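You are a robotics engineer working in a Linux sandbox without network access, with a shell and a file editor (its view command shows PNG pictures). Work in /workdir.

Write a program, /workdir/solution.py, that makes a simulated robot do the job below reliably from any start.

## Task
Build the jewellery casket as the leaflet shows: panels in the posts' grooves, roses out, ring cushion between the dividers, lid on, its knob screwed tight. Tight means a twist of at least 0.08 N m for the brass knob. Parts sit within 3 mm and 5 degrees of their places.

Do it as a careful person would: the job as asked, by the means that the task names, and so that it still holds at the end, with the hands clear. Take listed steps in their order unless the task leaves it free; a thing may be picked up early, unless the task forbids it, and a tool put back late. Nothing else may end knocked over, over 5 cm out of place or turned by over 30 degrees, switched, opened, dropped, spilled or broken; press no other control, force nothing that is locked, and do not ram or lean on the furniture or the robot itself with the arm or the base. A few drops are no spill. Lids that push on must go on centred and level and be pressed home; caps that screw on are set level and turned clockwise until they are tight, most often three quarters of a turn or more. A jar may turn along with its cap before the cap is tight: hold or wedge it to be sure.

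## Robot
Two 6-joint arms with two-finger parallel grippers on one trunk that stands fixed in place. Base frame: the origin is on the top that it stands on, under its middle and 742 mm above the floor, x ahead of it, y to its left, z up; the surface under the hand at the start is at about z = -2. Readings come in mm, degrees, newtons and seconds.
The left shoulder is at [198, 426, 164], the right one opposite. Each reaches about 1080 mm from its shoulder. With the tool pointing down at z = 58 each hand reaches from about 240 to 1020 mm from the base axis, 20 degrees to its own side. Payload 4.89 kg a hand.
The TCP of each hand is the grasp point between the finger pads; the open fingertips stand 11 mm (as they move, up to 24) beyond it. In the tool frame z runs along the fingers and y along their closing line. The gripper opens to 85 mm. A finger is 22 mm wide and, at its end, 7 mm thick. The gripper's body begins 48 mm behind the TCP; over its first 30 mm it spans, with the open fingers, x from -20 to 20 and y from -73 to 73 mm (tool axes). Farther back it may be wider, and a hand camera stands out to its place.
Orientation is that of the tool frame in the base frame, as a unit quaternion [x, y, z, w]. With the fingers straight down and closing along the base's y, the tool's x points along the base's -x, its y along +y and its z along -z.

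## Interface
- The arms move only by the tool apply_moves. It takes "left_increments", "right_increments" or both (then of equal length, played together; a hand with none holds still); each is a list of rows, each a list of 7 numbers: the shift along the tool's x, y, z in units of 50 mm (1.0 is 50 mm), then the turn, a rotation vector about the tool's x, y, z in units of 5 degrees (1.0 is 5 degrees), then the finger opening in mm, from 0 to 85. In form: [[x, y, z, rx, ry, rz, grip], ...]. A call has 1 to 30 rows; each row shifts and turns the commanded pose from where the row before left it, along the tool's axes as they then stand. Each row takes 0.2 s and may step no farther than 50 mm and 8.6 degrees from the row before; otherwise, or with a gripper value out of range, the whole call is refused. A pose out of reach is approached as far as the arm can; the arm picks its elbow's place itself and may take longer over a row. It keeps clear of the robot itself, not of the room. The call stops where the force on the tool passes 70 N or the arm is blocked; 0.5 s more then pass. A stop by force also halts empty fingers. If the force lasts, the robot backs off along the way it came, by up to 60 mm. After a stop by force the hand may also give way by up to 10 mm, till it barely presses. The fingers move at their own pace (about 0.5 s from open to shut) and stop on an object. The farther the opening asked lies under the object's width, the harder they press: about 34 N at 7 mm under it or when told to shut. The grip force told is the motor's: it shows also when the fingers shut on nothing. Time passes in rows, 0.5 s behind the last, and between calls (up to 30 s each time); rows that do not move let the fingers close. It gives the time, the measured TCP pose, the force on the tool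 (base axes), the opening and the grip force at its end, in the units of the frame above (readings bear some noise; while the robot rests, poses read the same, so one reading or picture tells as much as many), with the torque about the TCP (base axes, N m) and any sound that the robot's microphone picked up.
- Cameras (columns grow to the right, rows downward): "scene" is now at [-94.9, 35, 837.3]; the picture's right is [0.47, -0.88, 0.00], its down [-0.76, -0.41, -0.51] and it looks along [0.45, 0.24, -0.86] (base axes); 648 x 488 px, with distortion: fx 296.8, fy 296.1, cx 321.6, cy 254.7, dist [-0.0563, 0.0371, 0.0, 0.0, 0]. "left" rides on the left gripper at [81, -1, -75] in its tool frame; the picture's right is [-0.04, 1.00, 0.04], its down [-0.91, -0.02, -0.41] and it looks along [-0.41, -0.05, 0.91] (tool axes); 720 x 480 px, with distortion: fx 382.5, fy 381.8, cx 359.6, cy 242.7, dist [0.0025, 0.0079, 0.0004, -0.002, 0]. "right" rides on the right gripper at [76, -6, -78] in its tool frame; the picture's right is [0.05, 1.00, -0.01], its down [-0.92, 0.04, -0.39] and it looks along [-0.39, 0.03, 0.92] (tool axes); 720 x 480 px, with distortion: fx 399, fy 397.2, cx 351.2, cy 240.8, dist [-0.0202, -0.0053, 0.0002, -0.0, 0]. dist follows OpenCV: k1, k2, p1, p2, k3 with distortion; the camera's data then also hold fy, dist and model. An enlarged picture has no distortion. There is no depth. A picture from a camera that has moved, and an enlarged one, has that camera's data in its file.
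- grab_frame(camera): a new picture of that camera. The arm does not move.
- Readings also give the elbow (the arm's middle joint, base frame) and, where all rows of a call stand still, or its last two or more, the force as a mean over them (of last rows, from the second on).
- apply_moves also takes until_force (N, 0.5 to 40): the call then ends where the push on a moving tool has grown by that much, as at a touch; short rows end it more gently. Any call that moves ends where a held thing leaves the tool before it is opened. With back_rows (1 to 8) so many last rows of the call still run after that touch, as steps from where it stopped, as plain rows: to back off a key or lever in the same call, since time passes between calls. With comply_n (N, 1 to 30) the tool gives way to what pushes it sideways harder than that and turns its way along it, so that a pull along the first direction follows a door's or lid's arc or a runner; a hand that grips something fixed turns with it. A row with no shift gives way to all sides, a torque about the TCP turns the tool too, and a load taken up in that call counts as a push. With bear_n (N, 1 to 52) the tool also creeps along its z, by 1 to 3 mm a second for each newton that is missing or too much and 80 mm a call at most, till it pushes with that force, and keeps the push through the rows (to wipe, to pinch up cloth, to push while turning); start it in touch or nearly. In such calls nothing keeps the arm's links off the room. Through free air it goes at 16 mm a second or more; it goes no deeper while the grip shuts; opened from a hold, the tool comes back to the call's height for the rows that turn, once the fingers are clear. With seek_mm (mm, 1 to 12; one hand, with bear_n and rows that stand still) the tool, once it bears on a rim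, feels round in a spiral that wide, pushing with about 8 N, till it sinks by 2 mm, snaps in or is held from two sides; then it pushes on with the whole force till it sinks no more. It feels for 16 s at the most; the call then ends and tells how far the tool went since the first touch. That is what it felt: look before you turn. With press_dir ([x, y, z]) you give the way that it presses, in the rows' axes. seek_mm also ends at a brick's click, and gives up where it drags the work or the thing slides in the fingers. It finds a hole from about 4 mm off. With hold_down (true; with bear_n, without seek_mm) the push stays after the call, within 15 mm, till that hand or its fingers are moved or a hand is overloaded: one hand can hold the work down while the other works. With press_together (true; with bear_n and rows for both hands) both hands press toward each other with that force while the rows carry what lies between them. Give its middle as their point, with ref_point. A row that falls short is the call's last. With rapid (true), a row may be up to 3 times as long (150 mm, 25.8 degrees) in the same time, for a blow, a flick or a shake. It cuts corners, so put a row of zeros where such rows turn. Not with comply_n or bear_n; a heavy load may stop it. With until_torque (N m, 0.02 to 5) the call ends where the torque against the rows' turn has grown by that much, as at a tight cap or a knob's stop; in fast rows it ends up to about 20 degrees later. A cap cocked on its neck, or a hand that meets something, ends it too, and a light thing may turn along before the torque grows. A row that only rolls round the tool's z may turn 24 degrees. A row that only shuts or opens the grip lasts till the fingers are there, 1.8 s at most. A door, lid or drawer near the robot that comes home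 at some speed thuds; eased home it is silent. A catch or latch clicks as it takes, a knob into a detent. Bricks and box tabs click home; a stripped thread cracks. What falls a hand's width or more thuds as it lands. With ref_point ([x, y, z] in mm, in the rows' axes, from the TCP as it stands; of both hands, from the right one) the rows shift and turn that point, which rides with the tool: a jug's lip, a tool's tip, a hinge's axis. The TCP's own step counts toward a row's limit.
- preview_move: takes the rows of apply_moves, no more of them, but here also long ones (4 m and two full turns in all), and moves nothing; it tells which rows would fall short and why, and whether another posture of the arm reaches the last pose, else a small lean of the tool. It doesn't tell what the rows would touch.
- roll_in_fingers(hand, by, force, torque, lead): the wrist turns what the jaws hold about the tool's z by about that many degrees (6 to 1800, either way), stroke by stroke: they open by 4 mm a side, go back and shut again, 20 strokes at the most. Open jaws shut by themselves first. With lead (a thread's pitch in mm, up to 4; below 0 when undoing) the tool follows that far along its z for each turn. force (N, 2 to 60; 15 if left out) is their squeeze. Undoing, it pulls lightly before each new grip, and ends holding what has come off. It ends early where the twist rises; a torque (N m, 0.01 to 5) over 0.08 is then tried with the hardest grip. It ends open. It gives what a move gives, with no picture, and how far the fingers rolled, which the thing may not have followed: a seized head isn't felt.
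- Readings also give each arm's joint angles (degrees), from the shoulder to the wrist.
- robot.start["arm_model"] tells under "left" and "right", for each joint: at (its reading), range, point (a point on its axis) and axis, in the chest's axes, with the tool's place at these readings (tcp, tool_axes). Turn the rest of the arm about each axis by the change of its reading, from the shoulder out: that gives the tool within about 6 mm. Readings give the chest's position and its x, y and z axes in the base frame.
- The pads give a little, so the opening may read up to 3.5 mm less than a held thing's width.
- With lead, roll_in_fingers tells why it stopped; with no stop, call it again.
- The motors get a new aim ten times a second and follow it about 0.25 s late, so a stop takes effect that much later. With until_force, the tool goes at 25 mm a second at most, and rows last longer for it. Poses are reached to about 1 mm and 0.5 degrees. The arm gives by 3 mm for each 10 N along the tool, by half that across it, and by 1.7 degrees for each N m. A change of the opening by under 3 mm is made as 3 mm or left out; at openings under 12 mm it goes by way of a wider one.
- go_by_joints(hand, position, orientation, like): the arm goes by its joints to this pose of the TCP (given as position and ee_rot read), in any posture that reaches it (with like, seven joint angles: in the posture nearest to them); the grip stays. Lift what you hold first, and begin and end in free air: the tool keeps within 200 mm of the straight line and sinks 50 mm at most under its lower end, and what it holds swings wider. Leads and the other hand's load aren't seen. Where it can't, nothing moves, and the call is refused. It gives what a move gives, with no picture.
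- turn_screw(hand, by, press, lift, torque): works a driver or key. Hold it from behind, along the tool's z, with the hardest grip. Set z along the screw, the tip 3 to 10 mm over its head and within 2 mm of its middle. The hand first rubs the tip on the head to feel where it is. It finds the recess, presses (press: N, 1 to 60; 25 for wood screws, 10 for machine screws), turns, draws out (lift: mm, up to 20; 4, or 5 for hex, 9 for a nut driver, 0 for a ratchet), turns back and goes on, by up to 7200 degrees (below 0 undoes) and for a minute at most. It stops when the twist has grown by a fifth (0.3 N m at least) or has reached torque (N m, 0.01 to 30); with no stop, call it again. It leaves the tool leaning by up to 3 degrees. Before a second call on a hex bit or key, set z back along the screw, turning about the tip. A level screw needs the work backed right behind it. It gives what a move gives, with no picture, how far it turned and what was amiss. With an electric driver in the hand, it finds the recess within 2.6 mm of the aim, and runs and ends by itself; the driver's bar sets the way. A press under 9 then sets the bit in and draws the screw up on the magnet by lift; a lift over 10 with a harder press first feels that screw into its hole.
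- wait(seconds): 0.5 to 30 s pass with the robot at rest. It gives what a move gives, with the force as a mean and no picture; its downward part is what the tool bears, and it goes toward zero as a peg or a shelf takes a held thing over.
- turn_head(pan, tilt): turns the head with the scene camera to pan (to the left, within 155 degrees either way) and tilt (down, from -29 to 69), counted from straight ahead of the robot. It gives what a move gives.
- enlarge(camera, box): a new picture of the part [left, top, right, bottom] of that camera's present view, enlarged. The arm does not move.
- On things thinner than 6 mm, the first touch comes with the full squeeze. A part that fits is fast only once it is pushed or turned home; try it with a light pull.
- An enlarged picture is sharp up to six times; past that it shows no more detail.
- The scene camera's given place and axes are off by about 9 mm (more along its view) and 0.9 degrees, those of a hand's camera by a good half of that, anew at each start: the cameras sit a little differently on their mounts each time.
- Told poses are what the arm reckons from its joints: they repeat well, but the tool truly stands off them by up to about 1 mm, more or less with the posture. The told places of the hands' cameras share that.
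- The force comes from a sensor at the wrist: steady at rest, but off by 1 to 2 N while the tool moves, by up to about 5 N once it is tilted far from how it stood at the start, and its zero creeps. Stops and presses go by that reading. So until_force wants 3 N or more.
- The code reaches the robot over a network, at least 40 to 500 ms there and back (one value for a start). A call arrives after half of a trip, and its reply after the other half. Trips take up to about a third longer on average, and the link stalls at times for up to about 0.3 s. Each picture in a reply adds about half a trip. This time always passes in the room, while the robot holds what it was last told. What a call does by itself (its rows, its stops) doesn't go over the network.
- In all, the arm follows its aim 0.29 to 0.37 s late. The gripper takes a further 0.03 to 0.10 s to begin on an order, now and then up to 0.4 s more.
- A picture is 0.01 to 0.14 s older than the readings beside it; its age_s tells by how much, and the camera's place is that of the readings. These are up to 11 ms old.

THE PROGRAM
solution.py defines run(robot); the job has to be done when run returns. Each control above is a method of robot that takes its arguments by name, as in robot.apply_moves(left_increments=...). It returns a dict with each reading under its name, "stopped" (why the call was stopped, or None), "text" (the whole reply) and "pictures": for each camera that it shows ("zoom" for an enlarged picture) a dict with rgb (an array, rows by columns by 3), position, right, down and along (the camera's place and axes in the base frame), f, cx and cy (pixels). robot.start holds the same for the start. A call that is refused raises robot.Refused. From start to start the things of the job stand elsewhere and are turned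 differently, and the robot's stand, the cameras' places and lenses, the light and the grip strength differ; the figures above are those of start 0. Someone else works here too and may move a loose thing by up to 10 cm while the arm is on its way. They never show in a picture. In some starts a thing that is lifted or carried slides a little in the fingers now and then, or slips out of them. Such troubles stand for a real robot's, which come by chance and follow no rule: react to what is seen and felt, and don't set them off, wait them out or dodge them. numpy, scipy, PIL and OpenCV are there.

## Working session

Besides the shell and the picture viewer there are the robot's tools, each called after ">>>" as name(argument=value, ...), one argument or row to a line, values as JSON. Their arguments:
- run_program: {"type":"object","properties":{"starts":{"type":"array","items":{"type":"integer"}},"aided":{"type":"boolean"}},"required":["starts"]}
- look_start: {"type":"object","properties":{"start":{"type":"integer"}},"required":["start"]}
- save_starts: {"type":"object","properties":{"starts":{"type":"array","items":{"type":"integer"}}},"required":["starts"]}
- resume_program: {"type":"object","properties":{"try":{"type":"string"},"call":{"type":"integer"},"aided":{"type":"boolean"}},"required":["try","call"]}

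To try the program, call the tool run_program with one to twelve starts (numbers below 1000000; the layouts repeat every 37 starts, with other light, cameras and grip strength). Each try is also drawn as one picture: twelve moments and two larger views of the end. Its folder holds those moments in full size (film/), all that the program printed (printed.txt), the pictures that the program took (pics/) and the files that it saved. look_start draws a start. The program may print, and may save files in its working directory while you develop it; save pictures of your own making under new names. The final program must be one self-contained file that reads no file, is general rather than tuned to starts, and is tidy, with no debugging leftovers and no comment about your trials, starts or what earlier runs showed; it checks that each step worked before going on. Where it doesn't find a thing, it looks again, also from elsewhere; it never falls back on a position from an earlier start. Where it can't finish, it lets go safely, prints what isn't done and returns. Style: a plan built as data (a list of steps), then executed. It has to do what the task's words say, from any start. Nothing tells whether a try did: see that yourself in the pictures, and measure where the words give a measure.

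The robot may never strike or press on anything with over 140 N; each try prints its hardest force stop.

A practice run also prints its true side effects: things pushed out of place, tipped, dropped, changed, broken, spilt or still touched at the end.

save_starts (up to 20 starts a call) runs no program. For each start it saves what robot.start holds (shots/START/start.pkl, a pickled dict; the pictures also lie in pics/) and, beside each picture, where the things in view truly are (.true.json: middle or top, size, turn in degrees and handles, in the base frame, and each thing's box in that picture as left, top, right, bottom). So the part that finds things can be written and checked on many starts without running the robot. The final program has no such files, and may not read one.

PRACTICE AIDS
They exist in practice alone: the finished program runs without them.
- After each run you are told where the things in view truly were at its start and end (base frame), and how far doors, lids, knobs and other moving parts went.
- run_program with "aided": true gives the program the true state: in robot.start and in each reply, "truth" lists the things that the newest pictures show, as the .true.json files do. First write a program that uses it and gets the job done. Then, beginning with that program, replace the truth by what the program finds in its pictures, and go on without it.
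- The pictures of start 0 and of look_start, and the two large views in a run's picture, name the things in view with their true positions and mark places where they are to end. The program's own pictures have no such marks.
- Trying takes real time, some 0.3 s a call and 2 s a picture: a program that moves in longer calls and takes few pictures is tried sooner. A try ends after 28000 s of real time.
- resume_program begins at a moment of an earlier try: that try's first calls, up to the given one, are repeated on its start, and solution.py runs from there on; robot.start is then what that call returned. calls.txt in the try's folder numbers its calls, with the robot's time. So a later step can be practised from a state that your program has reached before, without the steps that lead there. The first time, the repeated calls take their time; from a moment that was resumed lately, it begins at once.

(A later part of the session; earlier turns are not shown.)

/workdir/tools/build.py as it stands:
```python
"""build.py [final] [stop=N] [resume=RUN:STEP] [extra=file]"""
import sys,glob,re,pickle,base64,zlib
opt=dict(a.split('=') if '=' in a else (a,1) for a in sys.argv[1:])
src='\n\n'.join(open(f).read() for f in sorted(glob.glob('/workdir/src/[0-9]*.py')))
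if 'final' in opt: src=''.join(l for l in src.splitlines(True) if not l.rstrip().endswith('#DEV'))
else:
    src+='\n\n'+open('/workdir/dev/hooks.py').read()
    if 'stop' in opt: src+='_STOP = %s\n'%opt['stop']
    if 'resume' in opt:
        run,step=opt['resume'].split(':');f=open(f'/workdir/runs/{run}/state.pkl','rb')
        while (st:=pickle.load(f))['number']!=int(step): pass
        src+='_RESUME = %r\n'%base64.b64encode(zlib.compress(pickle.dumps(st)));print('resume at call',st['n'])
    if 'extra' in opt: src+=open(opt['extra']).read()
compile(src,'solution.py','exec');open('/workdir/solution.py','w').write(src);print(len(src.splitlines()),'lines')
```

```bash
cd /workdir && cat src/30_vision.py src/40_finding.py src/45_fallen.py
```

```text
# ---------------------------------------------------------------------------- pictures

class View:
    """A hand camera's picture, with the hand's pose and opening at that moment."""

    def __init__(self, picture, lens, opening):
        self.lens, self.opening = lens, opening
        self.rgb = np.asarray(picture["rgb"])
        self.size = np.array(self.rgb.shape[1::-1])
        self.told = frame(picture["position"], picture["along"], picture["right"])
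        self.focal = np.array([picture["f"], picture.get("fy") or picture["f"]], float)
        self.centre = np.array([picture["cx"], picture["cy"]], float)
        self.dist = np.array(picture.get("dist", np.zeros(5)), float)
        self.matrix = np.array([[self.focal[0], 0, self.centre[0]],
                                [0, self.focal[1], self.centre[1]], [0, 0, 1]])

    @property
    def pose(self):
        return self.told @ self.lens.correction

    @property
    def eye(self):
        return self.pose[:3, 3]

    @property
    def tool(self):
        return self.told @ inverse(self.lens.mount)

    def fingers(self):
        return [box.moved(self.tool) for box in finger_boxes(self.opening)]

    def project(self, points, pose=None):
        local = carry(inverse(self.pose if pose is None else pose), points)
        depth = np.maximum(local[..., 2], 1.0)
        x, y = np.clip(local[..., 0] / depth, -9, 9), np.clip(local[..., 1] / depth, -9, 9)
        k1, k2, p1, p2, k3 = self.dist
        r2 = np.minimum(x * x + y * y, 2.2)
        gain = 1 + r2 * (k1 + r2 * (k2 + r2 * k3))
        bent = [x * gain + 2 * p1 * x * y + p2 * (r2 + 2 * x * x),
                y * gain + 2 * p2 * x * y + p1 * (r2 + 2 * y * y)]
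        return np.stack(bent, -1) * self.focal + self.centre

    def on_level(self, pixels, z):
        """Where the rays through these pixels meet the level plane at z."""
        pixels = np.asarray(pixels, float).reshape(-1, 1, 2)
        flat = cv2.undistortPoints(pixels, self.matrix, self.dist)[:, 0]
        rays = np.c_[flat, np.ones(len(flat))] @ self.pose[:3, :3].T
        return self.eye + rays * (z - self.eye[2]) / rays[:, 2:]

    def frames(self, points, border=4):
        pixels = self.project(points)
        return ((pixels > border) & (pixels < self.size - 1 - border)).all(-1)

    def shows(self, points, boxes=()):
        """Which points are in the picture and hidden neither by the fingers nor by the boxes."""
        seen, eye = self.frames(points), self.eye
        for box in [finger.grown(np.array([1.0, 0.3, 1.0])) for finger in self.fingers()] + list(boxes):
            if seen.any():
                seen[seen] = ~box.hides(eye, points[seen])
        return seen

    def colours(self, points):
        """The picture's colours at an array of points."""
        pixels = self.project(points).astype(np.float32)
        rows = pixels.reshape(len(pixels), -1, 2)
        found = cv2.remap(self.rgb, rows, None, cv2.INTER_LINEAR, borderMode=cv2.BORDER_REPLICATE)
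        return found.reshape(*pixels.shape[:-1], 3).astype(np.float32)

    def covered(self, boxes):
        """The mask of the pixels that these boxes cover."""
        mask = np.zeros(self.rgb.shape[:2], np.uint8)
        for box in boxes:
            cv2.fillConvexPoly(mask, cv2.convexHull(np.round(self.project(box.corners())).astype(np.int32)), 1)
        return mask > 0

    @cached_property
    def tones(self):
        """The picture's tones, counted from those of the blue work board."""
        tones = tones_of(cv2.GaussianBlur(self.rgb.astype(np.float32), (0, 0), 0.8))
        some = tones[::4, ::4].reshape(-1, 3)
        bluest = np.argsort(some[:, 1] - some[:, 2])[len(some) // 40:len(some) // 14]
        return tones - np.median(some[bluest], 0)


def tones_of(rgb):
    """Brightness, redness and blueness, as logarithms: shade changes only the first."""
    red, green, blue = np.moveaxis(np.log(rgb + 10.0), -1, 0)
    return np.stack([(red + green + blue) / 3, red - green, blue - green], -1)


@dataclass
class Lens:
    """Where a hand camera is told to sit on the tool, and how it truly stands off that."""
    mount: np.ndarray
    correction: np.ndarray


# ---------------------------------------------------------------------------- edge fitting

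def outline(part, view, others):
    """The part's edge points that the view shows, with the direction along and across each."""
    edges, rotation = part.shape.edges, part.pose[:3, :3].T
    points = carry(part.pose, edges[:, :3])
    along, face, other, outward = (edges[:, i:i + 3] @ rotation for i in (3, 6, 9, 12))
    radius, change = edges[:, 15:16], edges[:, 16]
    sight = unit(view.eye - points)
    across = unit(np.cross(along, sight))
    front, other_front = dot(face, sight) > 0, dot(other, sight) > 0
    crease = (front & other_front)[:, None]
    across *= np.where(dot(across, np.where(crease, outward, face + other)) < 0, -1, 1)[:, None]
    keep = (front | other_front) & (np.abs(dot(along, sight)) < 0.97)
    keep &= ~crease[:, 0] | (radius[:, 0] < 0.9)
    blockers = [box.grown(-0.1) for box in part.boxes()] + list(others)
    keep[keep] = view.shows((points + 0.5 * sight)[keep], blockers)
    points = points + radius * (np.where(crease, unit(face + other), across) - face - other)
    return points[keep], along[keep], across[keep], change[keep]


class Profiles:
    """How sharply one picture changes on short lines across a part's expected edges."""

    def __init__(self, part, view, others, reach):
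        self.points, along, self.across, change = outline(part, view, others)
        self.count = len(self.points)
        if not self.count:
            return
        self.pixel = np.median((self.points - view.eye) @ view.pose[:3, 2]) / view.focal[0]
        self.step = max(self.pixel / 2, 0.06)
        steps = int(np.ceil(reach / self.step)) + 6
        self.offsets = np.arange(-steps, steps + 1) * self.step
        lines = self.points[:, None] + self.across[:, None] * self.offsets[:, None]
        spread = np.linspace(-1, 1, 5)[:, None] * max(0.7, 1.5 * self.pixel)
        tones = tones_of(view.colours(lines[:, :, None] + along[:, None, None] * spread).mean(2))
        slope = ndimage.gaussian_filter1d(tones, 1.5, axis=1, order=1) * 6
        self.strength = np.select([change[:, None] == DARKER, change[:, None] == PALER],
                                  [-slope[..., 0], -slope[..., 0] - 1.5 * slope[..., 2]],
                                  length(slope * (1.0, 1.6, 1.0)))

    def peaks(self, expected, window):
        """The offset and strength of the best edge near the expected offset on each line."""
        s = self.strength
        crest = (s[:, 1:-1] >= s[:, :-2]) & (s[:, 1:-1] > s[:, 2:]) & (s[:, 1:-1] > 0.06)
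        nearness = np.exp(-0.5 * ((self.offsets[1:-1] - expected[:, None]) / max(window, self.pixel)) ** 2)
        best = (crest * np.minimum(s[:, 1:-1], 0.7) * nearness).argmax(1)
        rows = np.arange(self.count)
        before, peak, after = s[rows, best], s[rows, best + 1], s[rows, best + 2]
        between = np.clip((before - after) / (2 * (before - 2 * peak + after) - 1e-9), -0.5, 0.5)
        return self.offsets[best + 1] + between * self.step, peak * crest[rows, best]

    def expected(self, change):
        return dot(carry(change, self.points) - self.points, self.across)

    def agreement(self, change):
        """For each line, how clear an edge lies just where the moved part would have it: 0 to 1."""
        expected = self.expected(change)
        found, strength = self.peaks(expected, 0.4)
        miss = (found - expected) / max(0.3, 0.7 * self.pixel)
        return np.clip(strength / 0.2, 0, 1) * np.exp(-0.5 * miss ** 2)


@dataclass
class Fit:
    pose: np.ndarray
    score: float      # the share of the expected edges that the pictures bear out
    worst: float      # that share in the poorest picture

    def __lt__(self, other):
        return self.score < other.score


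def fit_edges(part, views, others, slack, windows=(1.5, 0.8, 0.4), anchor=None):
    """Moves the part's pose till its edges lie on those in the views.

    slack tells how far the pose may be off the anchor, as six_of does, about the part's middle."""
    to_middle = shift(z=part.size[2] / 2)
    anchor = (part.pose if anchor is None else anchor) @ to_middle
    stiffness = np.diag(1 / np.square(slack))
    lines, change = [], np.eye(4)
    for window in windows:
        part = part.at(change @ part.pose)
        lines = [Profiles(part, view, others, 2 * window) for view in views]
        lines = [line for line in lines if line.count]
        if not lines:
            return Fit(part.pose, 0.0, 0.0)
        start = middle = part.pose @ to_middle
        change = np.eye(4)
        for narrowing in (1.0, 1.0, 0.7, 0.5, 0.4):
            normal, pull = stiffness.copy(), -stiffness @ six_of(inverse(anchor) @ middle)
            for line in lines:
                expected = line.expected(change)
                found, strength = line.peaks(expected, window * max(narrowing, 0.7))
                noise = np.hypot(0.1, 0.4 * line.pixel)
                miss = found - expected
                weight = np.clip(strength / 0.4, 0, 1) ** 2 / (4 * noise ** 2)
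                weight /= (1 + (miss / max(window * narrowing, 2 * noise)) ** 2) ** 2
                across = line.across @ middle[:3, :3]
                rows = np.c_[across, np.radians(np.cross(carry(inverse(start), line.points), across))]
                normal += rows.T @ (rows * weight[:, None])
                pull += rows.T @ (miss * weight)
            middle = middle @ motion(np.linalg.solve(normal, pull))
            change = middle @ inverse(start)
    agreements = [line.agreement(change) for line in lines]
    score = np.concatenate(agreements).mean()
    return Fit(trued(change @ part.pose), score, min([score] + [each.mean() for each in agreements if len(each) > 20]))
# ---------------------------------------------------------------------------- finding things

UPRIGHT = (4, 4, 1.5, 0.3, 0.3, 8)    # slack of a part that stands on the board
LEVEL = (2, 2, 0.05, 0.02, 0.02, 0.5)    # of the plinth
SEATED = (2, 2, 0.05, 0.1, 0.1, 3)       # of a part in its seat
ANY_WAY = (4, 4, 4, 8, 8, 8)


def ramp(values, low, high):
    return np.clip((values - low) / (high - low), 0, 1)


def reddish(tones):
    return ramp(tones[..., 1], 0.14, 0.34)


def deep_red(tones):
    return ramp(tones[..., 1], 0.28, 0.44)


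def wooden(tones):
    return deep_red(tones) * ramp(tones[..., 2], -0.1, -0.22)


def blue_or_red(tones):
    return np.maximum(ramp(tones[..., 2] - tones[..., 1], -0.26, -0.14), deep_red(tones) / 2)


def unlike_board(tones):
    return ramp(length(tones * (0.25, 1, 1)), 0.14, 0.3)


def brassy(tones):
    return ramp(tones[..., 1], 0.08, 0.18) * ramp(tones[..., 2], -0.42, -0.58)


class Chart:
    """A level grid onto which pictures are laid, so that what lies at its height comes out sharp."""

    def __init__(self, pose, size, cell=1.0):
        self.cell = cell
        self.cells = tuple(int(side / cell) for side in size)
        self.pose = pose @ shift(-size[0] / 2, -size[1] / 2)

    def lay(self, view, image, z):
        """Lays an image that is rid of distortion onto the grid at height z."""
        plane = (inverse(view.pose) @ self.pose @ shift(z=z))[:3, [0, 1, 3]] * (self.cell, self.cell, 1)
        return cv2.warpPerspective(image, view.matrix @ plane, self.cells,
                                   flags=cv2.INTER_LINEAR | cv2.WARP_INVERSE_MAP)

    def cut(self, views, colour, z, known=()):
        """How much of a colour the views agree on at height z, leaving out the known boxes."""
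        total = 0
        for view in views:
            free = 1.0 - view.covered([box.grown(1.0) for box in view.fingers() + list(known)])
            image = np.dstack([colour(view.tones) * free, free]).astype(np.float32)
            total = total + self.lay(view, cv2.undistort(image, view.matrix, view.dist), z)
        return total[..., 0] / np.maximum(total[..., 1], min(len(views), 1.5))

    def spot(self, column, row, yaw=0.0):
        return self.pose @ shift(column * self.cell, row * self.cell) @ turn(Z, yaw)

    def matches(self, field, size, border, yaws, most=8):
        """The best places of a rectangle that is high in the field, with a low border."""
        radius = int((length(np.divide(size, 2) + border) + 1) / self.cell)
        x, y = np.meshgrid(*[np.arange(-radius, radius + 1) * self.cell] * 2)
        best, best_yaw = np.full(field.shape, -9.0), np.zeros(field.shape)
        for yaw in yaws:
            c, s = turn(Z, yaw)[:2, 0]
            outside = np.maximum(np.abs(c * x + s * y) - size[0] / 2, np.abs(c * y - s * x) - size[1] / 2)
            inner = ramp(outside, self.cell / 2, -self.cell / 2)
            ring = ramp(outside - border, self.cell / 2, -self.cell / 2) - inner
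            kernel = (inner / inner.sum() - ring / ring.sum()).astype(np.float32)
            score = cv2.filter2D(field, -1, kernel, borderType=cv2.BORDER_CONSTANT)
            best_yaw[score > best] = yaw
            best = np.maximum(best, score)
        found = []
        for _ in range(most):
            row, column = np.unravel_index(best.argmax(), best.shape)
            found.append((best[row, column], self.spot(column, row, best_yaw[row, column])))
            cv2.circle(best, (int(column), int(row)), int(12 / self.cell), -9.0, -1)
        return found


def find_board(view):
    """Roughly, the pose of the blue work board's middle, or None."""
    chart = Chart(shift(*view.eye[:2], BOARD_THICKNESS / 2), (1300, 1300), 8.0)
    score, pose = chart.matches(chart.cut([view], blue_or_red, 0), BOARD, 24, range(-90, 90, 2), 1)[0]
    log("board match", score, P(pose))  #DEV
    return pose if score > 0.3 else None


def find_lid(chart, views, scale, known):
    """The lid's pose, by its pale inlay in red wood, or None. The chart lies at the lid's foot."""
    field = chart.cut(views, deep_red, SIZE["lid"][2] * scale, known)
    score, pose = chart.matches(-field, np.multiply(INLAY, scale), 9, range(0, 180, 3), 1)[0]
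    log("lid match", score)  #DEV
    return pose if score > 0.35 else None


def find_plinth(chart, views, scale):
    """The plinth's pose, by the wood round its lining, or None. The chart lies at the plinth's foot."""
    field = chart.cut(views, wooden, (DECK + 3) * scale)
    size = np.multiply((PAD_EDGES[2], PAD_HALF_WIDTH), 2 * scale)
    score, pose = chart.matches(-field, size, 15, range(-90, 90, 2), 1)[0]
    log("plinth match", score)  #DEV
    return pose if score > 0.35 else None


def nearest(views, point, count=7):
    return sorted(views, key=lambda view: length(view.eye - point))[:count]


def colour_at(points, views, colour):
    """How much of the colour the views show at each of the points."""
    total, count = np.zeros((2, len(points)))
    for view in views:
        seen = view.shows(points)
        columns, rows = np.round(view.project(points[seen])).astype(int).T
        total[seen] += colour(view.tones[rows, columns])
        count += seen
    return total / np.maximum(count, 1)


def top_colour(part, views, colour):
    """How much of the colour the views show on the part's top, in its poorest fifth."""
    size = part.size
    long_side = (X, Y)[int(size[1] > size[0])] * size * (0.5 if part.kind in ("post", "knob") else 0.95)
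    points = carry(part.pose, np.linspace(-0.5, 0.5, 25)[:, None] * long_side + Z * (size[2] - 0.5))
    return colour_at(points, views, colour).reshape(5, 5).mean(1).min()


def rose_side(part, views, others):
    """Above zero if the panel's +y face is the pale one with the roses, and not the pink lining."""
    size, paleness = part.size, []
    x, z = np.meshgrid(np.linspace(-0.42, 0.42, 24) * size[0], np.linspace(0.1, 0.9, 9) * size[2])
    for side in (1, -1):
        points = carry(part.pose, np.c_[x.ravel(), np.full(x.size, side * (size[1] / 2 + 0.2)), z.ravel()])
        pale = []
        for view in views:
            facing = unit(view.eye - points) @ part.pose[:3, 1] * side > 0.2
            columns, rows = np.round(view.project(points[facing & view.shows(points, others)])).astype(int).T
            tones = view.tones[rows, columns]
            pale += list(tones @ (0.3, -1.0, -1.0))
        paleness.append(np.percentile(pale, 60) if len(pale) > 10 else -0.15)
    log("rose", np.round(paleness, 2))  #DEV
    return paleness[0] - paleness[1]


def fit_any_turn(part, views, others, slack, windows=(2.0, 1.0, 0.5)):
    """Like fit_edges, but tries a post's grooves on all four sides."""
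    fit = fit_edges(part, views, others, slack, windows)
    if part.kind != "post":
        return fit
    turned = [part.at(fit.pose @ turn(Z, yaw)) for yaw in (0, 90, 180, 270)]
    fits = [fit_edges(each, views, others, slack, windows[-2:]) for each in turned]
    log("grooves", [round(fit.score, 2) for fit in fits])  #DEV
    return max(fits)


def find_standing(chart, views, model, count, known):
    """Up to count parts like the model that stand upright on the chart."""
    kind, size = model.kind, model.size
    colour = brassy if kind == "knob" else reddish
    yaws = {"post": range(0, 90, 6), "knob": [0]}.get(kind, range(0, 180, 2))
    field = chart.cut(views, colour, size[2] - (3.5 if kind in ("cushion", "knob") else 1.0), known)
    found = []
    for score, pose in chart.matches(field, size[:2] * (0.85 if kind == "knob" else 1), 4, yaws, 14):
        part = model.at(pose)
        if score < 0.15 or len(found) == count:
            break
        if any(other.hull().distance(part.middle) < 6 for other in found) or top_colour(part, views, colour) < 0.4:
            continue
        others = list(known) + [box for other in found for box in other.boxes()]
        fit = fit_any_turn(part, views, others, UPRIGHT)
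        part.pose = fit.pose
        cover = top_colour(part, views, colour)
        log("standing", kind, "match %.2f fit %.2f cover %.2f" % (score, fit.score, cover), P(part.pose))  #DEV
        if fit.score > 0.5 and cover > 0.75:
            found.append(part)
    return found


# ---------------------------------------------------------------------------- calibration

def sight_inlay(lid, view):
    """The view, points of the inlay's rim on the unscaled lid, their pixels and the rim's normals
    there; None if the view does not show the inlay near where the lid is thought to be."""
    chart = Chart(lid.pose, (300, 200), 1.5)
    field = -chart.cut([view], deep_red, lid.size[2])
    trials = [(*chart.matches(field, np.multiply(INLAY, scale), 6, range(-8, 9, 2), 1)[0], scale)
              for scale in lid.shape.scale * np.arange(0.85, 1.16, 0.03)]
    _, pose, scale = max(trials, key=lambda trial: trial[0])
    seen = Part("lid", shape_of("lid", scale), raised(pose, lid.size[2] - SIZE["lid"][2] * scale))
    seen.shape.edges = seen.shape.edges[seen.shape.edges[:, 16] == DARKER]
    fit = fit_edges(seen, [view], (), (8, 8, 12, 4, 4, 4), (3.0, 1.5, 0.8))
    log("inlay", scale, fit.score, P(fit.pose))  #DEV
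    if fit.score < 0.75:
        return None
    lines = Profiles(seen.at(fit.pose), view, (), 1.0)
    offsets, strength = lines.peaks(np.zeros(lines.count), 0.5)
    clear = (strength > 0.2) & (np.abs(offsets) < max(0.5, lines.pixel))
    points, across = lines.points[clear], lines.across[clear]
    return (view, carry(inverse(fit.pose), points) / scale,
            view.project(points + across * offsets[clear, None]),
            unit(view.project(points + across) - view.project(points)))


def calibrate(lid, sightings):
    """The camera's correction, the lid's pose and the kit's scale that best explain the
    sightings (view, points, pixels, normals), and each view's error in pixels."""
    def misses(x):
        pose = lid.pose @ motion(x[6:12])
        return [dot(view.project(carry(pose, points * x[12]), view.told @ motion(x[:6])) - pixels, normals)
                for view, points, pixels, normals in sightings]

    def residuals(x):
        return np.concatenate(misses(x) + [x[:3] / 6, x[3:6] / 0.6])

    x = least_squares(residuals, np.r_[np.zeros(12), lid.shape.scale], loss="soft_l1", x_scale="jac").x
    errors = np.array([np.sqrt(np.mean(miss ** 2)) for miss in misses(x)])
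    return motion(x[:6]), lid.pose @ motion(x[6:12]), x[12], errors
# ---------------------------------------------------------------------------- fallen things

SLANTS = 12    # directions into which a picture's straight edges are sorted
FLIPS = [np.eye(4), turn(X, 180), turn(Y, 180), turn(Z, 180)]
ROLLS = np.array([turn(Z, roll) for roll in range(0, 360, 3)])
BOX_EDGES = np.array([pair for pair in itertools.combinations(CUBE, 2) if np.dot(*pair) == 1])


class Sketch:
    """The straight edges in a view, and for each slant how far every pixel is from such an edge."""

    def __init__(self, view):
        self.view = view
        images = [np.clip(110 + gain * view.tones[..., tone], 0, 255) for tone, gain in ((0, 70), (1, 150))]
        found = [cv2.createLineSegmentDetector().detect(image.astype(np.uint8))[0] for image in images]
        self.strokes = np.vstack([np.zeros((0, 1, 4))] + [each for each in found if each is not None]).reshape(-1, 2, 2)
        self.free = ~view.covered([box.grown(2.0) for box in view.fingers()])
        self.free[[0, -1]] = self.free[:, [0, -1]] = False
        slants = heading(np.diff(self.strokes, axis=1)[:, 0].T)
        self.gaps = np.ones((SLANTS, *self.free.shape), np.uint8)
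        for n, layer in enumerate(self.gaps):
            alike = np.abs(wrapped(2 * slants - 360 * n / SLANTS)) < 320 / SLANTS
            cv2.polylines(layer, list(np.round(self.strokes[alike]).astype(np.int32)), False, 0)
            layer[:] = np.minimum(4 * cv2.distanceTransform(layer, cv2.DIST_L2, 3), 255)

    def bears_out(self, edges, tolerance):
        """For edges in space, as pairs of ends: the share that lies on a stroke, and the share in view."""
        first, last = np.moveaxis(self.view.project(edges).astype(np.float32), -2, 0)
        slant = np.round(heading(np.moveaxis(last - first, -1, 0)) * SLANTS / 180).astype(int) % SLANTS
        nearness = np.exp(-0.5 * (np.arange(256) / (4 * tolerance)) ** 2)
        met = seen = 0
        for share in np.linspace(0.05, 0.95, 6):
            pixels = np.clip(first + share * (last - first) + 0.5, 0, self.view.size - 1).astype(int)
            free = self.free[pixels[..., 1], pixels[..., 0]] / 6
            met, seen = met + free * nearness[self.gaps[slant, pixels[..., 1], pixels[..., 0]]], seen + free
        return met, seen


def sketches_near(sketches, point):
    return sorted(sketches, key=lambda sketch: length(sketch.view.eye - point))[:8]


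def edges_in_space(sketches, region, known):
    """The straight edges in the region that several views agree on and that no known box explains."""
    heights = np.arange(region.corners()[:, 2].min(), region.corners()[:, 2].max(), 2.0)
    pairs = np.array(list(itertools.product(range(len(heights)), repeat=2)))
    found = []
    for sketch in sketches:
        strokes = sketch.strokes[length(np.diff(sketch.strokes, axis=1)[:, 0]) > 28]
        for ends in np.stack([sketch.view.on_level(strokes, z).reshape(-1, 2, 3) for z in heights], 1):
            if region.distance(ends[5]).max() > 0 or not sketch.bears_out(ends[5], 1)[1] > 0.8:
                continue
            edges = ends[pairs, (0, 1)]
            met, seen = np.sum([other.bears_out(edges, 1.3) for other in sketches_near(sketches, ends[5, 0])
                                if other is not sketch], 0)
            support = met / (seen + 1)
            edge = edges[support.argmax()]
            points = np.linspace(*edge, 9)
            if support.max() > 0.35 and np.median(np.min([box.distance(points) for box in known], 0)) > 2:
                found.append((support.max() * np.sqrt(length(edge[1] - edge[0])), edge))
    edges = []
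    for _, edge in sorted(found, key=lambda each: -each[0]):
        if all(length(edge.mean(0) - other.mean(0)) > 3 for other in edges):
            edges.append(edge)
    return edges


def boxes_along(edge, half):
    """The poses of a box of this half size that has the edge on one of its own, flush with an end."""
    span, poses = length(edge[1] - edge[0]), []
    for order in itertools.permutations(range(3)):
        sides = half[list(order)]
        if span - 6 < 2 * sides[2] < 4 * span:
            axes = np.eye(4)[[*order, 3]]
            axes[0] *= np.linalg.det(axes)
            poses += [frame(a, b - a, (0.6, 0.3, 0.74)) @ ROLLS @ shift(*sides) @ axes for a, b in (edge, edge[::-1])]
    return np.reshape(poses, (-1, 4, 4))


def box_guesses(sketches, edges, half):
    """For each edge, the pose of a box of this half size that suits the views best; the best first."""
    spans, guesses = length(np.diff(BOX_EDGES, axis=1)[:, 0] * half), []
    for edge in edges:
        if not len(poses := boxes_along(edge, half)):
            continue
        ribs = np.einsum("nij,ekj->neki", poses[:, :3, :3], BOX_EDGES * half) + poses[:, None, None, :3, 3]
        totals = 0
        for sketch in sketches_near(sketches, edge[0]):
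            eye = np.einsum("nij,ni->nj", poses[:, :3, :3], sketch.view.eye - poses[:, :3, 3])
            facing = (eye[:, None] * BOX_EDGES.mean(1) > half).any(-1)
            totals = totals + (np.array(sketch.bears_out(ribs, 2.5)) * facing) @ spans
        support = totals[0] / (totals[1] + 4 * half.sum())
        guesses.append((support.max(), poses[support.argmax()]))
    return [pose for support, pose in sorted(guesses, key=lambda guess: -guess[0]) if support > 0.35]


def knob_guesses(model, chart, views):
    """The knob as it may lie where the views agree best on a patch of brass."""
    patches = [(score, carry(spot, z * Z)) for z in range(3, 100, 3)
               for score, spot in chart.matches(chart.cut(views, brassy, z), (20, 20), 6, [0], 3)]
    middles, guesses = [], []
    for _, middle in sorted(patches, key=lambda patch: -patch[0]):
        if all(length((middle - other)[:2]) > 40 for other in middles):
            middles.append(middle)
    ways = [turn(Z, yaw) @ turn(Y, tilt) for yaw in range(0, 360, 24) for tilt in (70, 90)] + FLIPS[:2]
    for middle in middles[:4]:
        poses = shift(*middle) @ ways @ shift(z=-0.58 * model.size[2])
        fits = sorted(fit_edges(model.at(pose), nearest(views, middle), (), ANY_WAY, (3.0, 1.5, 0.7)) for pose in poses)
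        guesses += [model.at(fit.pose) for fit in fits[-3:]]
    return guesses


def fallen_guesses(model, chart, sketches, edges):
    """Parts like the model, in the poses in which it may lie."""
    if model.kind == "knob":
        return knob_guesses(model, chart, [sketch.view for sketch in sketches])
    body, poses = model.body, []
    for pose in box_guesses(sketches, edges, body.half):
        if all(length((pose - other)[:3, 3]) > 1.5 for other in poses):
            poses.append(pose)
    flips = FLIPS[:2] if model.kind in ("post", "lid") else FLIPS[:1]
    return [model.at(pose @ flip @ inverse(body.pose)) for pose in poses for flip in flips]
```

```bash
cd /workdir && cp -r src src_v7 && python tools/build.py final && grep -n -E "DEV|log\(|pickle|open\(" solution.py; python -m pyflakes solution.py 2>/dev/null; df -h /workdir | tail -1; du -sh runs
```

```text
2155 lines
494:    red, green, blue = np.moveaxis(np.log(rgb + 10.0), -1, 0)
/dev/vda        252G   11G   71G  14% /
9.2G	runs
```

>>> run_program(
  starts=[209,210,211,212,213,214,215,216,217,218,219,220],
)

```text
start 209: the program ran to its end; ended at 1657 s after 868 calls; force stops 0; side effects: none; picture: runs/027_start209/film.png
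truly, at the start (base frame, mm): corner post middle [448.0, 470.0, 30.0], turned -41.0 degrees; corner post middle [349.0, 409.0, 31.0], turned -135.0 degrees; corner post middle [274.0, 296.0, 30.0], turned 99.0 degrees; long rose panel middle [607.0, 453.0, 24.0], turned 48.0 degrees; long rose panel middle [641.0, 400.0, 24.0], turned 45.0 degrees; short rose panel middle [567.0, 492.0, 24.0], turned 42.0 degrees; short rose panel middle [460.0, 562.0, 24.0], turned -128.0 degrees; divider middle [577.0, 463.0, 17.0], turned -135.0 degrees; divider middle [528.0, 520.0, 17.0], turned -134.0 degrees; ring cushion middle [225.0, 222.0, 15.0], turned -171.0 degrees; casket lid middle [295.0, 112.0, 21.0], turned 45.0 degrees; brass knob middle [169.0, 155.0, 13.0], turned 170.0 degrees; casket leaflet middle [574.0, 85.0, 124.0], turned -135.0 degrees; casket plinth middle [431.0, 292.0, 12.0], turned -135.0 degrees; yellow shorts middle [156.0, -124.0, 24.0], its own corners (two of the hem, then the upper outer ends) [[113.0, -155.0, -7.0], [200.0, -234.0, -7.0], [286.0, -166.0, -5.0], [199.0, -42.0, -6.0]], the middle of its top edge [223.0, -167.0, -7.0], 18% lying open; blue work board middle [404.0, 319.0, 2.0], turned -135.0 degrees
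truly, at the end (base frame, mm): corner post middle [451.0, 383.0, 36.0], turned -135.0 degrees; corner post middle [413.0, 200.0, 37.0], turned 45.0 degrees; corner post middle [340.0, 273.0, 36.0], turned -44.0 degrees; short rose panel middle [377.0, 236.0, 42.0], turned -45.0 degrees; casket lid middle [431.0, 292.0, 72.0], turned 43.0 degrees; brass knob middle [431.0, 292.0, 86.0], turned -49.0 degrees; casket plinth middle [432.0, 292.0, 12.0], turned -135.0 degrees; blue work board middle [404.0, 319.0, 2.0], turned -135.0 degrees; casket leaflet middle [574.0, 85.0, 124.0], turned -135.0 degrees
put the lid on: the arm stopped: stopped in row 4 (left hand): the held thing left the tool; the commanded pose is now the measured one
The casket is built.

start 210: the program ran to its end; ended at 1229 s after 781 calls; force stops 0; side effects: none; picture: runs/027_start210/film.png
truly, at the start (base frame, mm): corner post middle [463.0, 416.0, 28.0], turned 21.0 degrees; corner post middle [371.0, 372.0, 29.0], turned -138.0 degrees; corner post middle [334.0, 339.0, 29.0], turned 129.0 degrees; corner post middle [290.0, 276.0, 28.0], turned 159.0 degrees; long rose panel middle [627.0, 378.0, 22.0], turned 42.0 degrees; long rose panel middle [656.0, 345.0, 22.0], turned -138.0 degrees; short rose panel middle [568.0, 443.0, 22.0], turned 41.0 degrees; short rose panel middle [524.0, 490.0, 22.0], turned 52.0 degrees; divider middle [553.0, 468.0, 15.0], turned 42.0 degrees; divider middle [598.0, 411.0, 15.0], turned 9.0 degrees; ring cushion middle [221.0, 222.0, 13.0], turned 39.0 degrees; casket lid middle [304.0, 91.0, 19.0], turned -60.0 degrees; brass knob middle [176.0, 144.0, 11.0], turned -154.0 degrees; casket leaflet middle [621.0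, 103.0, 123.0], turned -139.0 degrees; casket plinth middle [445.0, 252.0, 10.0], turned -138.0 degrees; blue work board middle [419.0, 281.0, 1.0], turned -138.0 degrees
truly, at the end (base frame, mm): corner post middle [354.0, 239.0, 34.0], turned -47.0 degrees; corner post middle [469.0, 341.0, 34.0], turned -138.0 degrees; corner post middle [421.0, 163.0, 34.0], turned 42.0 degrees; long rose panel middle [412.0, 290.0, 39.0], turned -139.0 degrees; short rose panel middle [387.0, 202.0, 39.0], turned -49.0 degrees; casket lid middle [445.0, 251.0, 69.0], turned 39.0 degrees; brass knob middle [445.0, 251.0, 83.0], turned -93.0 degrees; casket plinth middle [445.0, 252.0, 10.0], turned -138.0 degrees; blue work board middle [419.0, 281.0, 1.0], turned -138.0 degrees; casket leaflet middle [621.0, 103.0, 123.0], turned -139.0 degrees
The casket is built.

start 211: the program ran to its end; ended at 1662 s after 1167 calls; force stops 0; side effects: none; picture: runs/027_start211/film.png
truly, at the start (base frame, mm): corner post middle [457.0, 408.0, 35.0], turned 47.0 degrees; corner post middle [403.0, 351.0, 35.0], turned -162.0 degrees; corner post middle [355.0, 337.0, 32.0], turned -40.0 degrees; corner post middle [310.0, 298.0, 36.0], turned 34.0 degrees; long rose panel middle [642.0, 360.0, 30.0], turned 42.0 degrees; long rose panel middle [659.0, 346.0, 30.0], turned 43.0 degrees; short rose panel middle [570.0, 439.0, 30.0], turned 43.0 degrees; short rose panel middle [530.0, 489.0, 30.0], turned 48.0 degrees; divider middle [581.0, 415.0, 22.0], turned 47.0 degrees; divider middle [497.0, 506.0, 22.0], turned 45.0 degrees; ring cushion middle [238.0, 220.0, 21.0], turned 93.0 degrees; casket lid middle [324.0, 72.0, 26.0], turned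 44.0 degrees; brass knob middle [190.0, 143.0, 19.0], turned -8.0 degrees; casket leaflet middle [606.0, 71.0, 131.0], turned -140.0 degrees; casket plinth middle [455.0, 250.0, 18.0], turned -137.0 degrees; blue work board middle [430.0, 277.0, 8.0], turned -137.0 degrees
truly, at the end (base frame, mm): corner post middle [369.0, 235.0, 41.0], turned -46.0 degrees; corner post middle [435.0, 164.0, 41.0], turned 44.0 degrees; short rose panel middle [401.0, 199.0, 46.0], turned -47.0 degrees; casket lid middle [456.0, 251.0, 75.0], turned 42.0 degrees; brass knob middle [456.0, 251.0, 89.0], turned -114.0 degrees; casket plinth middle [456.0, 250.0, 18.0], turned -137.0 degrees; blue work board middle [430.0, 277.0, 8.0], turned -137.0 degrees; casket leaflet middle [606.0, 71.0, 131.0], turned -140.0 degrees
lay the ring cushion between the dividers: the arm stopped: stopped in row 5 (left hand): the held thing left the tool; the commanded pose is now the measured one
put the lid on: the arm stopped: stopped in row 8 (left hand): the held thing left the tool; the commanded pose is now the measured one
put the lid on: the fingers did not close on the lid
put the lid on: the fingers did not close on the lid
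The casket is built.

start 212: the program ran to its end; ended at 1245 s after 780 calls; force stops 0; side effects: none; picture: runs/027_start212/film.png
truly, at the start (base frame, mm): corner post middle [379.0, 418.0, 32.0], turned 140.0 degrees; corner post middle [344.0, 383.0, 32.0], turned 45.0 degrees; corner post middle [309.0, 348.0, 32.0], turned 133.0 degrees; corner post middle [233.0, 309.0, 31.0], turned -83.0 degrees; long rose panel middle [597.0, 405.0, 25.0], turned 45.0 degrees; long rose panel middle [623.0, 392.0, 25.0], turned 38.0 degrees; short rose panel middle [453.0, 522.0, 25.0], turned -167.0 degrees; short rose panel middle [575.0, 416.0, 25.0], turned 38.0 degrees; divider middle [541.0, 448.0, 18.0], turned -141.0 degrees; divider middle [504.0, 497.0, 18.0], turned 45.0 degrees; ring cushion middle [180.0, 223.0, 16.0], turned -148.0 degrees; casket lid middle [278.0, 115.0, 22.0], turned 44.0 degrees; brass knob middle [140.0, 150.0, 14.0], turned -26.0 degrees; casket leaflet middle [617.0, 122.0, 126.0], turned -133.0 degrees; casket plinth middle [424.0, 269.0, 13.0], turned -135.0 degrees; yellow shorts middle [150.0, -148.0, 26.0], its own corners (two of the hem, then the upper outer ends) [[107.0, -179.0, -6.0], [194.0, -258.0, -5.0], [280.0, -190.0, -3.0], [193.0, -66.0, -4.0]], the middle of its top edge [217.0, -191.0, -5.0], 18% lying open
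truly, at the end (base frame, mm): corner post middle [406.0, 180.0, 37.0], turned 45.0 degrees; corner post middle [336.0, 250.0, 37.0], turned -44.0 degrees; short rose panel middle [372.0, 214.0, 42.0], turned -45.0 degrees; casket lid middle [425.0, 269.0, 71.0], turned 44.0 degrees; brass knob middle [425.0, 269.0, 86.0], turned -155.0 degrees; casket plinth middle [425.0, 269.0, 13.0], turned -135.0 degrees; blue work board middle [397.0, 295.0, 4.0], turned -135.0 degrees; casket leaflet middle [617.0, 122.0, 126.0], turned -133.0 degrees
The casket is built.

start 213: the program ran to its end; ended at 1346 s after 845 calls; force stops 0; side effects: none; picture: runs/027_start213/film.png
truly, at the start (base frame, mm): corner post middle [359.0, 407.0, 30.0], turned -17.0 degrees; corner post middle [363.0, 346.0, 9.0], turned -97.0 degrees; corner post middle [296.0, 325.0, 30.0], turned -133.0 degrees; corner post middle [251.0, 270.0, 31.0], turned -32.0 degrees; long rose panel middle [573.0, 372.0, 24.0], turned 48.0 degrees; long rose panel middle [602.0, 343.0, 24.0], turned 51.0 degrees; short rose panel middle [495.0, 435.0, 24.0], turned 49.0 degrees; short rose panel middle [406.0, 499.0, 24.0], turned -123.0 degrees; divider middle [463.0, 463.0, 17.0], turned -167.0 degrees; divider middle [527.0, 407.0, 17.0], turned 14.0 degrees; ring cushion middle [203.0, 159.0, 15.0], turned -179.0 degrees; casket lid middle [281.0, 58.0, 21.0], turned 49.0 degrees; brass knob middle [109.0, 116.0, 13.0], turned 158.0 degrees; casket leaflet middle [572.0, 70.0, 125.0], turned -129.0 degrees; casket plinth middle [399.0, 236.0, 12.0], turned -131.0 degrees; blue work board middle [371.0, 261.0, 3.0], turned -131.0 degrees
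truly, at the end (base frame, mm): corner post middle [315.0, 214.0, 35.0], turned -39.0 degrees; corner post middle [387.0, 150.0, 35.0], turned 49.0 degrees; short rose panel middle [351.0, 182.0, 41.0], turned -42.0 degrees; casket lid middle [400.0, 238.0, 69.0], turned 48.0 degrees; brass knob middle [400.0, 238.0, 83.0], turned -103.0 degrees; casket plinth middle [400.0, 238.0, 12.0], turned -131.0 degrees; blue work board middle [371.0, 261.0, 3.0], turned -131.0 degrees; casket leaflet middle [572.0, 70.0, 125.0], turned -129.0 degrees
The casket is built.

start 214: the program ran to its end; ended at 1397 s after 776 calls; force stops 0; side effects: none; picture: runs/027_start214/film.png
truly, at the start (base frame, mm): corner post middle [363.0, 461.0, 31.0], turned 60.0 degrees; corner post middle [309.0, 390.0, 32.0], turned 50.0 degrees; corner post middle [277.0, 352.0, 32.0], turned -130.0 degrees; corner post middle [246.0, 314.0, 32.0], turned -130.0 degrees; long rose panel middle [545.0, 443.0, 25.0], turned 47.0 degrees; long rose panel middle [583.0, 393.0, 25.0], turned 51.0 degrees; short rose panel middle [417.0, 560.0, 25.0], turned -135.0 degrees; short rose panel middle [511.0, 469.0, 25.0], turned 56.0 degrees; divider middle [492.0, 490.0, 17.0], turned -130.0 degrees; divider middle [459.0, 518.0, 17.0], turned -157.0 degrees; ring cushion middle [192.0, 179.0, 15.0], turned -39.0 degrees; casket lid middle [272.0, 115.0, 21.0], turned 49.0 degrees; brass knob middle [139.0, 124.0, 14.0], turned -7.0 degrees; casket leaflet middle [513.0, 33.0, 125.0], turned -130.0 degrees; blue work board middle [370.0, 307.0, 3.0], turned -130.0 degrees; casket plinth middle [399.0, 283.0, 13.0], turned -130.0 degrees
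truly, at the end (base frame, mm): corner post middle [389.0, 192.0, 37.0], turned 50.0 degrees; corner post middle [312.0, 257.0, 37.0], turned -39.0 degrees; short rose panel middle [350.0, 225.0, 42.0], turned -41.0 degrees; casket lid middle [400.0, 283.0, 71.0], turned 48.0 degrees; brass knob middle [400.0, 283.0, 86.0], turned -108.0 degrees; casket plinth middle [399.0, 283.0, 13.0], turned -130.0 degrees; blue work board middle [370.0, 307.0, 3.0], turned -130.0 degrees; casket leaflet middle [513.0, 33.0, 125.0], turned -130.0 degrees
The casket is built.

start 215: the program ran to its end; ended at 1273 s after 785 calls; force stops 0; side effects: none; picture: runs/027_start215/film.png
truly, at the start (base frame, mm): corner post middle [439.0, 461.0, 31.0], turned 57.0 degrees; corner post middle [350.0, 412.0, 32.0], turned 130.0 degrees; corner post middle [316.0, 373.0, 32.0], turned -131.0 degrees; corner post middle [283.0, 334.0, 32.0], turned -50.0 degrees; long rose panel middle [596.0, 457.0, 25.0], turned 53.0 degrees; long rose panel middle [635.0, 436.0, 25.0], turned 44.0 degrees; short rose panel middle [528.0, 512.0, 25.0], turned 13.0 degrees; short rose panel middle [482.0, 542.0, 25.0], turned -157.0 degrees; divider middle [463.0, 578.0, 17.0], turned 49.0 degrees; divider middle [576.0, 481.0, 17.0], turned 49.0 degrees; ring cushion middle [237.0, 227.0, 15.0], turned 126.0 degrees; casket lid middle [315.0, 108.0, 21.0], turned 49.0 degrees; brass knob middle [200.0, 146.0, 13.0], turned -138.0 degrees; casket leaflet middle [606.0, 134.0, 124.0], turned -133.0 degrees; casket plinth middle [441.0, 299.0, 12.0], turned -131.0 degrees; yellow shorts middle [193.0, -134.0, 24.0], its own corners (two of the hem, then the upper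 outer ends) [[153.0, -168.0, -7.0], [245.0, -241.0, -7.0], [326.0, -168.0, -5.0], [231.0, -50.0, -6.0]], the middle of its top edge [263.0, -172.0, -7.0], 18% lying open
truly, at the end (base frame, mm): corner post middle [428.0, 205.0, 37.0], turned 48.0 degrees; corner post middle [350.0, 273.0, 37.0], turned -40.0 degrees; corner post middle [454.0, 392.0, 37.0], turned -132.0 degrees; short rose panel middle [389.0, 239.0, 42.0], turned -41.0 degrees; casket lid middle [441.0, 299.0, 72.0], turned 48.0 degrees; brass knob middle [441.0, 299.0, 87.0], turned -103.0 degrees; casket plinth middle [441.0, 299.0, 12.0], turned -131.0 degrees; blue work board middle [411.0, 325.0, 2.0], turned -131.0 degrees; casket leaflet middle [606.0, 134.0, 124.0], turned -133.0 degrees
The casket is built.

start 216: the program ran to its end; ended at 1640 s after 894 calls; force stops 0; side effects: none; picture: runs/027_start216/film.png
truly, at the start (base frame, mm): corner post middle [376.0, 470.0, 30.0], turned 43.0 degrees; corner post middle [329.0, 405.0, 31.0], turned -51.0 degrees; corner post middle [295.0, 367.0, 31.0], turned 147.0 degrees; corner post middle [261.0, 330.0, 31.0], turned 57.0 degrees; long rose panel middle [597.0, 421.0, 24.0], turned 47.0 degrees; long rose panel middle [623.0, 410.0, 24.0], turned 48.0 degrees; short rose panel middle [522.0, 500.0, 24.0], turned 47.0 degrees; short rose panel middle [556.0, 470.0, 24.0], turned -164.0 degrees; divider middle [455.0, 561.0, 16.0], turned 48.0 degrees; divider middle [479.0, 526.0, 16.0], turned 60.0 degrees; ring cushion middle [208.0, 208.0, 14.0], turned 30.0 degrees; casket lid middle [294.0, 100.0, 20.0], turned 50.0 degrees; brass knob middle [137.0, 160.0, 12.0], turned 177.0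 degrees; casket leaflet middle [573.0, 92.0, 123.0], turned -132.0 degrees; casket plinth middle [418.0, 292.0, 11.0], turned -132.0 degrees; yellow shorts middle [162.0, -137.0, 24.0], its own corners (two of the hem, then the upper outer ends) [[121.0, -170.0, -8.0], [212.0, -245.0, -8.0], [295.0, -173.0, -6.0], [202.0, -54.0, -6.0]], the middle of its top edge [232.0, -177.0, -8.0], 18% lying open
truly, at the end (base frame, mm): corner post middle [326.0, 268.0, 36.0], turned -40.0 degrees; corner post middle [402.0, 199.0, 36.0], turned 48.0 degrees; short rose panel middle [364.0, 234.0, 41.0], turned -42.0 degrees; casket lid middle [417.0, 292.0, 71.0], turned 47.0 degrees; brass knob middle [417.0, 292.0, 86.0], turned 109.0 degrees; casket plinth middle [417.0, 292.0, 11.0], turned -132.0 degrees; blue work board middle [388.0, 318.0, 1.0], turned -132.0 degrees; casket leaflet middle [573.0, 92.0, 123.0], turned -132.0 degrees
stand the dividers in the lining: the divider was wedged and has to be gripped anew
The casket is built.

start 217: the program ran to its end; ended at 1307 s after 923 calls; force stops 0; side effects: none; picture: runs/027_start217/film.png
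truly, at the start (base frame, mm): corner post middle [340.0, 442.0, 33.0], turned 48.0 degrees; corner post middle [306.0, 404.0, 33.0], turned 147.0 degrees; corner post middle [272.0, 367.0, 33.0], turned -123.0 degrees; corner post middle [197.0, 288.0, 32.0], turned -163.0 degrees; long rose panel middle [564.0, 438.0, 26.0], turned 48.0 degrees; long rose panel middle [598.0, 408.0, 26.0], turned 48.0 degrees; short rose panel middle [498.0, 498.0, 26.0], turned -101.0 degrees; short rose panel middle [544.0, 456.0, 26.0], turned 41.0 degrees; divider middle [411.0, 569.0, 19.0], turned 46.0 degrees; divider middle [463.0, 512.0, 19.0], turned 80.0 degrees; ring cushion middle [190.0, 214.0, 17.0], turned -142.0 degrees; casket lid middle [282.0, 90.0, 23.0], turned -138.0 degrees; brass knob middle [133.0, 141.0, 15.0], turned 0.0 degrees; casket leaflet middle [566.0, 130.0, 126.0], turned -134.0 degrees; casket plinth middle [393.0, 291.0, 14.0], turned -132.0 degrees; yellow shorts middle [136.0, -137.0, 26.0], its own corners (two of the hem, then the upper outer ends) [[95.0, -169.0, -5.0], [186.0, -245.0, -5.0], [269.0, -173.0, -3.0], [176.0, -53.0, -4.0]], the middle of its top edge [205.0, -177.0, -5.0], 18% lying open
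truly, at the end (base frame, mm): corner post middle [379.0, 198.0, 38.0], turned 47.0 degrees; corner post middle [303.0, 268.0, 38.0], turned -42.0 degrees; short rose panel middle [341.0, 233.0, 44.0], turned -43.0 degrees; casket lid middle [393.0, 291.0, 73.0], turned -134.0 degrees; brass knob middle [393.0, 291.0, 88.0], turned 156.0 degrees; casket plinth middle [394.0, 291.0, 14.0], turned -132.0 degrees; blue work board middle [365.0, 317.0, 4.0], turned -132.0 degrees; casket leaflet middle [566.0, 130.0, 126.0], turned -134.0 degrees
The casket is built.

start 218: the program ran to its end; ended at 1383 s after 784 calls; force stops 0; side effects: none; picture: runs/027_start218/film.png
truly, at the start (base frame, mm): corner post middle [457.0, 540.0, 31.0], turned -67.0 degrees; corner post middle [380.0, 441.0, 32.0], turned 46.0 degrees; corner post middle [345.0, 404.0, 32.0], turned -134.0 degrees; corner post middle [310.0, 368.0, 32.0], turned 50.0 degrees; long rose panel middle [640.0, 466.0, 25.0], turned 46.0 degrees; long rose panel middle [655.0, 443.0, 25.0], turned 39.0 degrees; short rose panel middle [576.0, 528.0, 25.0], turned 46.0 degrees; short rose panel middle [608.0, 497.0, 25.0], turned 75.0 degrees; divider middle [511.0, 590.0, 17.0], turned 46.0 degrees; divider middle [540.0, 553.0, 17.0], turned 81.0 degrees; ring cushion middle [252.0, 260.0, 15.0], turned 68.0 degrees; casket lid middle [326.0, 150.0, 21.0], turned 47.0 degrees; brass knob middle [197.0, 179.0, 14.0], turned 42.0 degrees; casket leaflet middle [620.0, 152.0, 125.0], turned -134.0 degrees; casket plinth middle [464.0, 324.0, 13.0], turned -134.0 degrees; blue work board middle [436.0, 351.0, 3.0], turned -134.0 degrees
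truly, at the end (base frame, mm): corner post middle [373.0, 305.0, 37.0], turned -44.0 degrees; corner post middle [447.0, 233.0, 37.0], turned 46.0 degrees; short rose panel middle [410.0, 269.0, 43.0], turned -45.0 degrees; casket lid middle [464.0, 325.0, 72.0], turned 44.0 degrees; brass knob middle [464.0, 325.0, 87.0], turned -107.0 degrees; casket plinth middle [464.0, 325.0, 13.0], turned -134.0 degrees; blue work board middle [436.0, 351.0, 3.0], turned -134.0 degrees; casket leaflet middle [620.0, 152.0, 125.0], turned -134.0 degrees
The casket is built.

start 219: the program ran to its end; ended at 1563 s after 939 calls; force stops 0; side effects: none; picture: runs/027_start219/film.png
truly, at the start (base frame, mm): corner post middle [432.0, 443.0, 39.0], turned -48.0 degrees; corner post middle [371.0, 399.0, 39.0], turned 134.0 degrees; corner post middle [325.0, 336.0, 40.0], turned -140.0 degrees; corner post middle [260.0, 311.0, 39.0], turned 42.0 degrees; long rose panel middle [630.0, 366.0, 33.0], turned -140.0 degrees; long rose panel middle [646.0, 349.0, 33.0], turned 44.0 degrees; short rose panel middle [531.0, 484.0, 33.0], turned -146.0 degrees; short rose panel middle [489.0, 516.0, 33.0], turned -124.0 degrees; divider middle [572.0, 436.0, 25.0], turned 40.0 degrees; divider middle [601.0, 401.0, 25.0], turned -140.0 degrees; ring cushion middle [214.0, 197.0, 23.0], turned -165.0 degrees; casket lid middle [293.0, 75.0, 29.0], turned 29.0 degrees; brass knob middle [149.0, 126.0, 21.0], turned -128.0 degrees; casket leaflet middle [539.0, 9.0, 132.0], turned -141.0 degrees; blue work board middle [412.0, 272.0, 10.0], turned -140.0 degrees; casket plinth middle [437.0, 242.0, 20.0], turned -140.0 degrees
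truly, at the end (base frame, mm): corner post middle [344.0, 231.0, 45.0], turned -48.0 degrees; corner post middle [410.0, 151.0, 45.0], turned 40.0 degrees; short rose panel middle [376.0, 192.0, 51.0], turned -51.0 degrees; casket lid middle [438.0, 242.0, 81.0], turned 41.0 degrees; brass knob middle [438.0, 242.0, 96.0], turned 85.0 degrees; casket plinth middle [438.0, 242.0, 20.0], turned -140.0 degrees; blue work board middle [412.0, 272.0, 10.0], turned -140.0 degrees; casket leaflet middle [539.0, 9.0, 132.0], turned -141.0 degrees
put the lid on: the arm stopped: stopped in row 12 (left hand): the held thing left the tool; the commanded pose is now the measured one
start the knob on its stud: the arm stopped: stopped in row 23 (left hand): the held thing left the tool; the commanded pose is now the measured one
The casket is built.

start 220: the program ran to its end; ended at 1371 s after 847 calls; force stops 0; side effects: none; picture: runs/027_start220/film.png
truly, at the start (base frame, mm): corner post middle [488.0, 420.0, 37.0], turned -146.0 degrees; corner post middle [373.0, 371.0, 38.0], turned -60.0 degrees; corner post middle [334.0, 338.0, 38.0], turned -140.0 degrees; corner post middle [294.0, 305.0, 38.0], turned 139.0 degrees; long rose panel middle [638.0, 367.0, 31.0], turned 40.0 degrees; long rose panel middle [667.0, 332.0, 31.0], turned 39.0 degrees; short rose panel middle [551.0, 472.0, 31.0], turned -140.0 degrees; short rose panel middle [618.0, 385.0, 31.0], turned 45.0 degrees; divider middle [511.0, 504.0, 24.0], turned -171.0 degrees; divider middle [562.0, 445.0, 24.0], turned -139.0 degrees; ring cushion middle [218.0, 216.0, 22.0], turned 114.0 degrees; casket lid middle [294.0, 67.0, 28.0], turned -40.0 degrees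; brass knob middle [130.0, 165.0, 20.0], turned 2.0 degrees; casket leaflet middle [594.0, 63.0, 131.0], turned -140.0 degrees; casket plinth middle [445.0, 244.0, 19.0], turned -140.0 degrees; blue work board middle [419.0, 275.0, 9.0], turned -140.0 degrees
truly, at the end (base frame, mm): corner post middle [474.0, 334.0, 43.0], turned -141.0 degrees; corner post middle [352.0, 234.0, 43.0], turned -51.0 degrees; corner post middle [417.0, 154.0, 43.0], turned 38.0 degrees; short rose panel middle [384.0, 194.0, 49.0], turned -51.0 degrees; casket lid middle [446.0, 244.0, 79.0], turned 38.0 degrees; brass knob middle [446.0, 244.0, 94.0], turned 21.0 degrees; casket plinth middle [445.0, 244.0, 19.0], turned -141.0 degrees; blue work board middle [420.0, 275.0, 9.0], turned -140.0 degrees; casket leaflet middle [594.0, 63.0, 131.0], turned -140.0 degrees
put the lid on: the arm stopped: stopped in row 27 (left hand): the held thing left the tool; the commanded pose is now the measured one
The casket is built.
```

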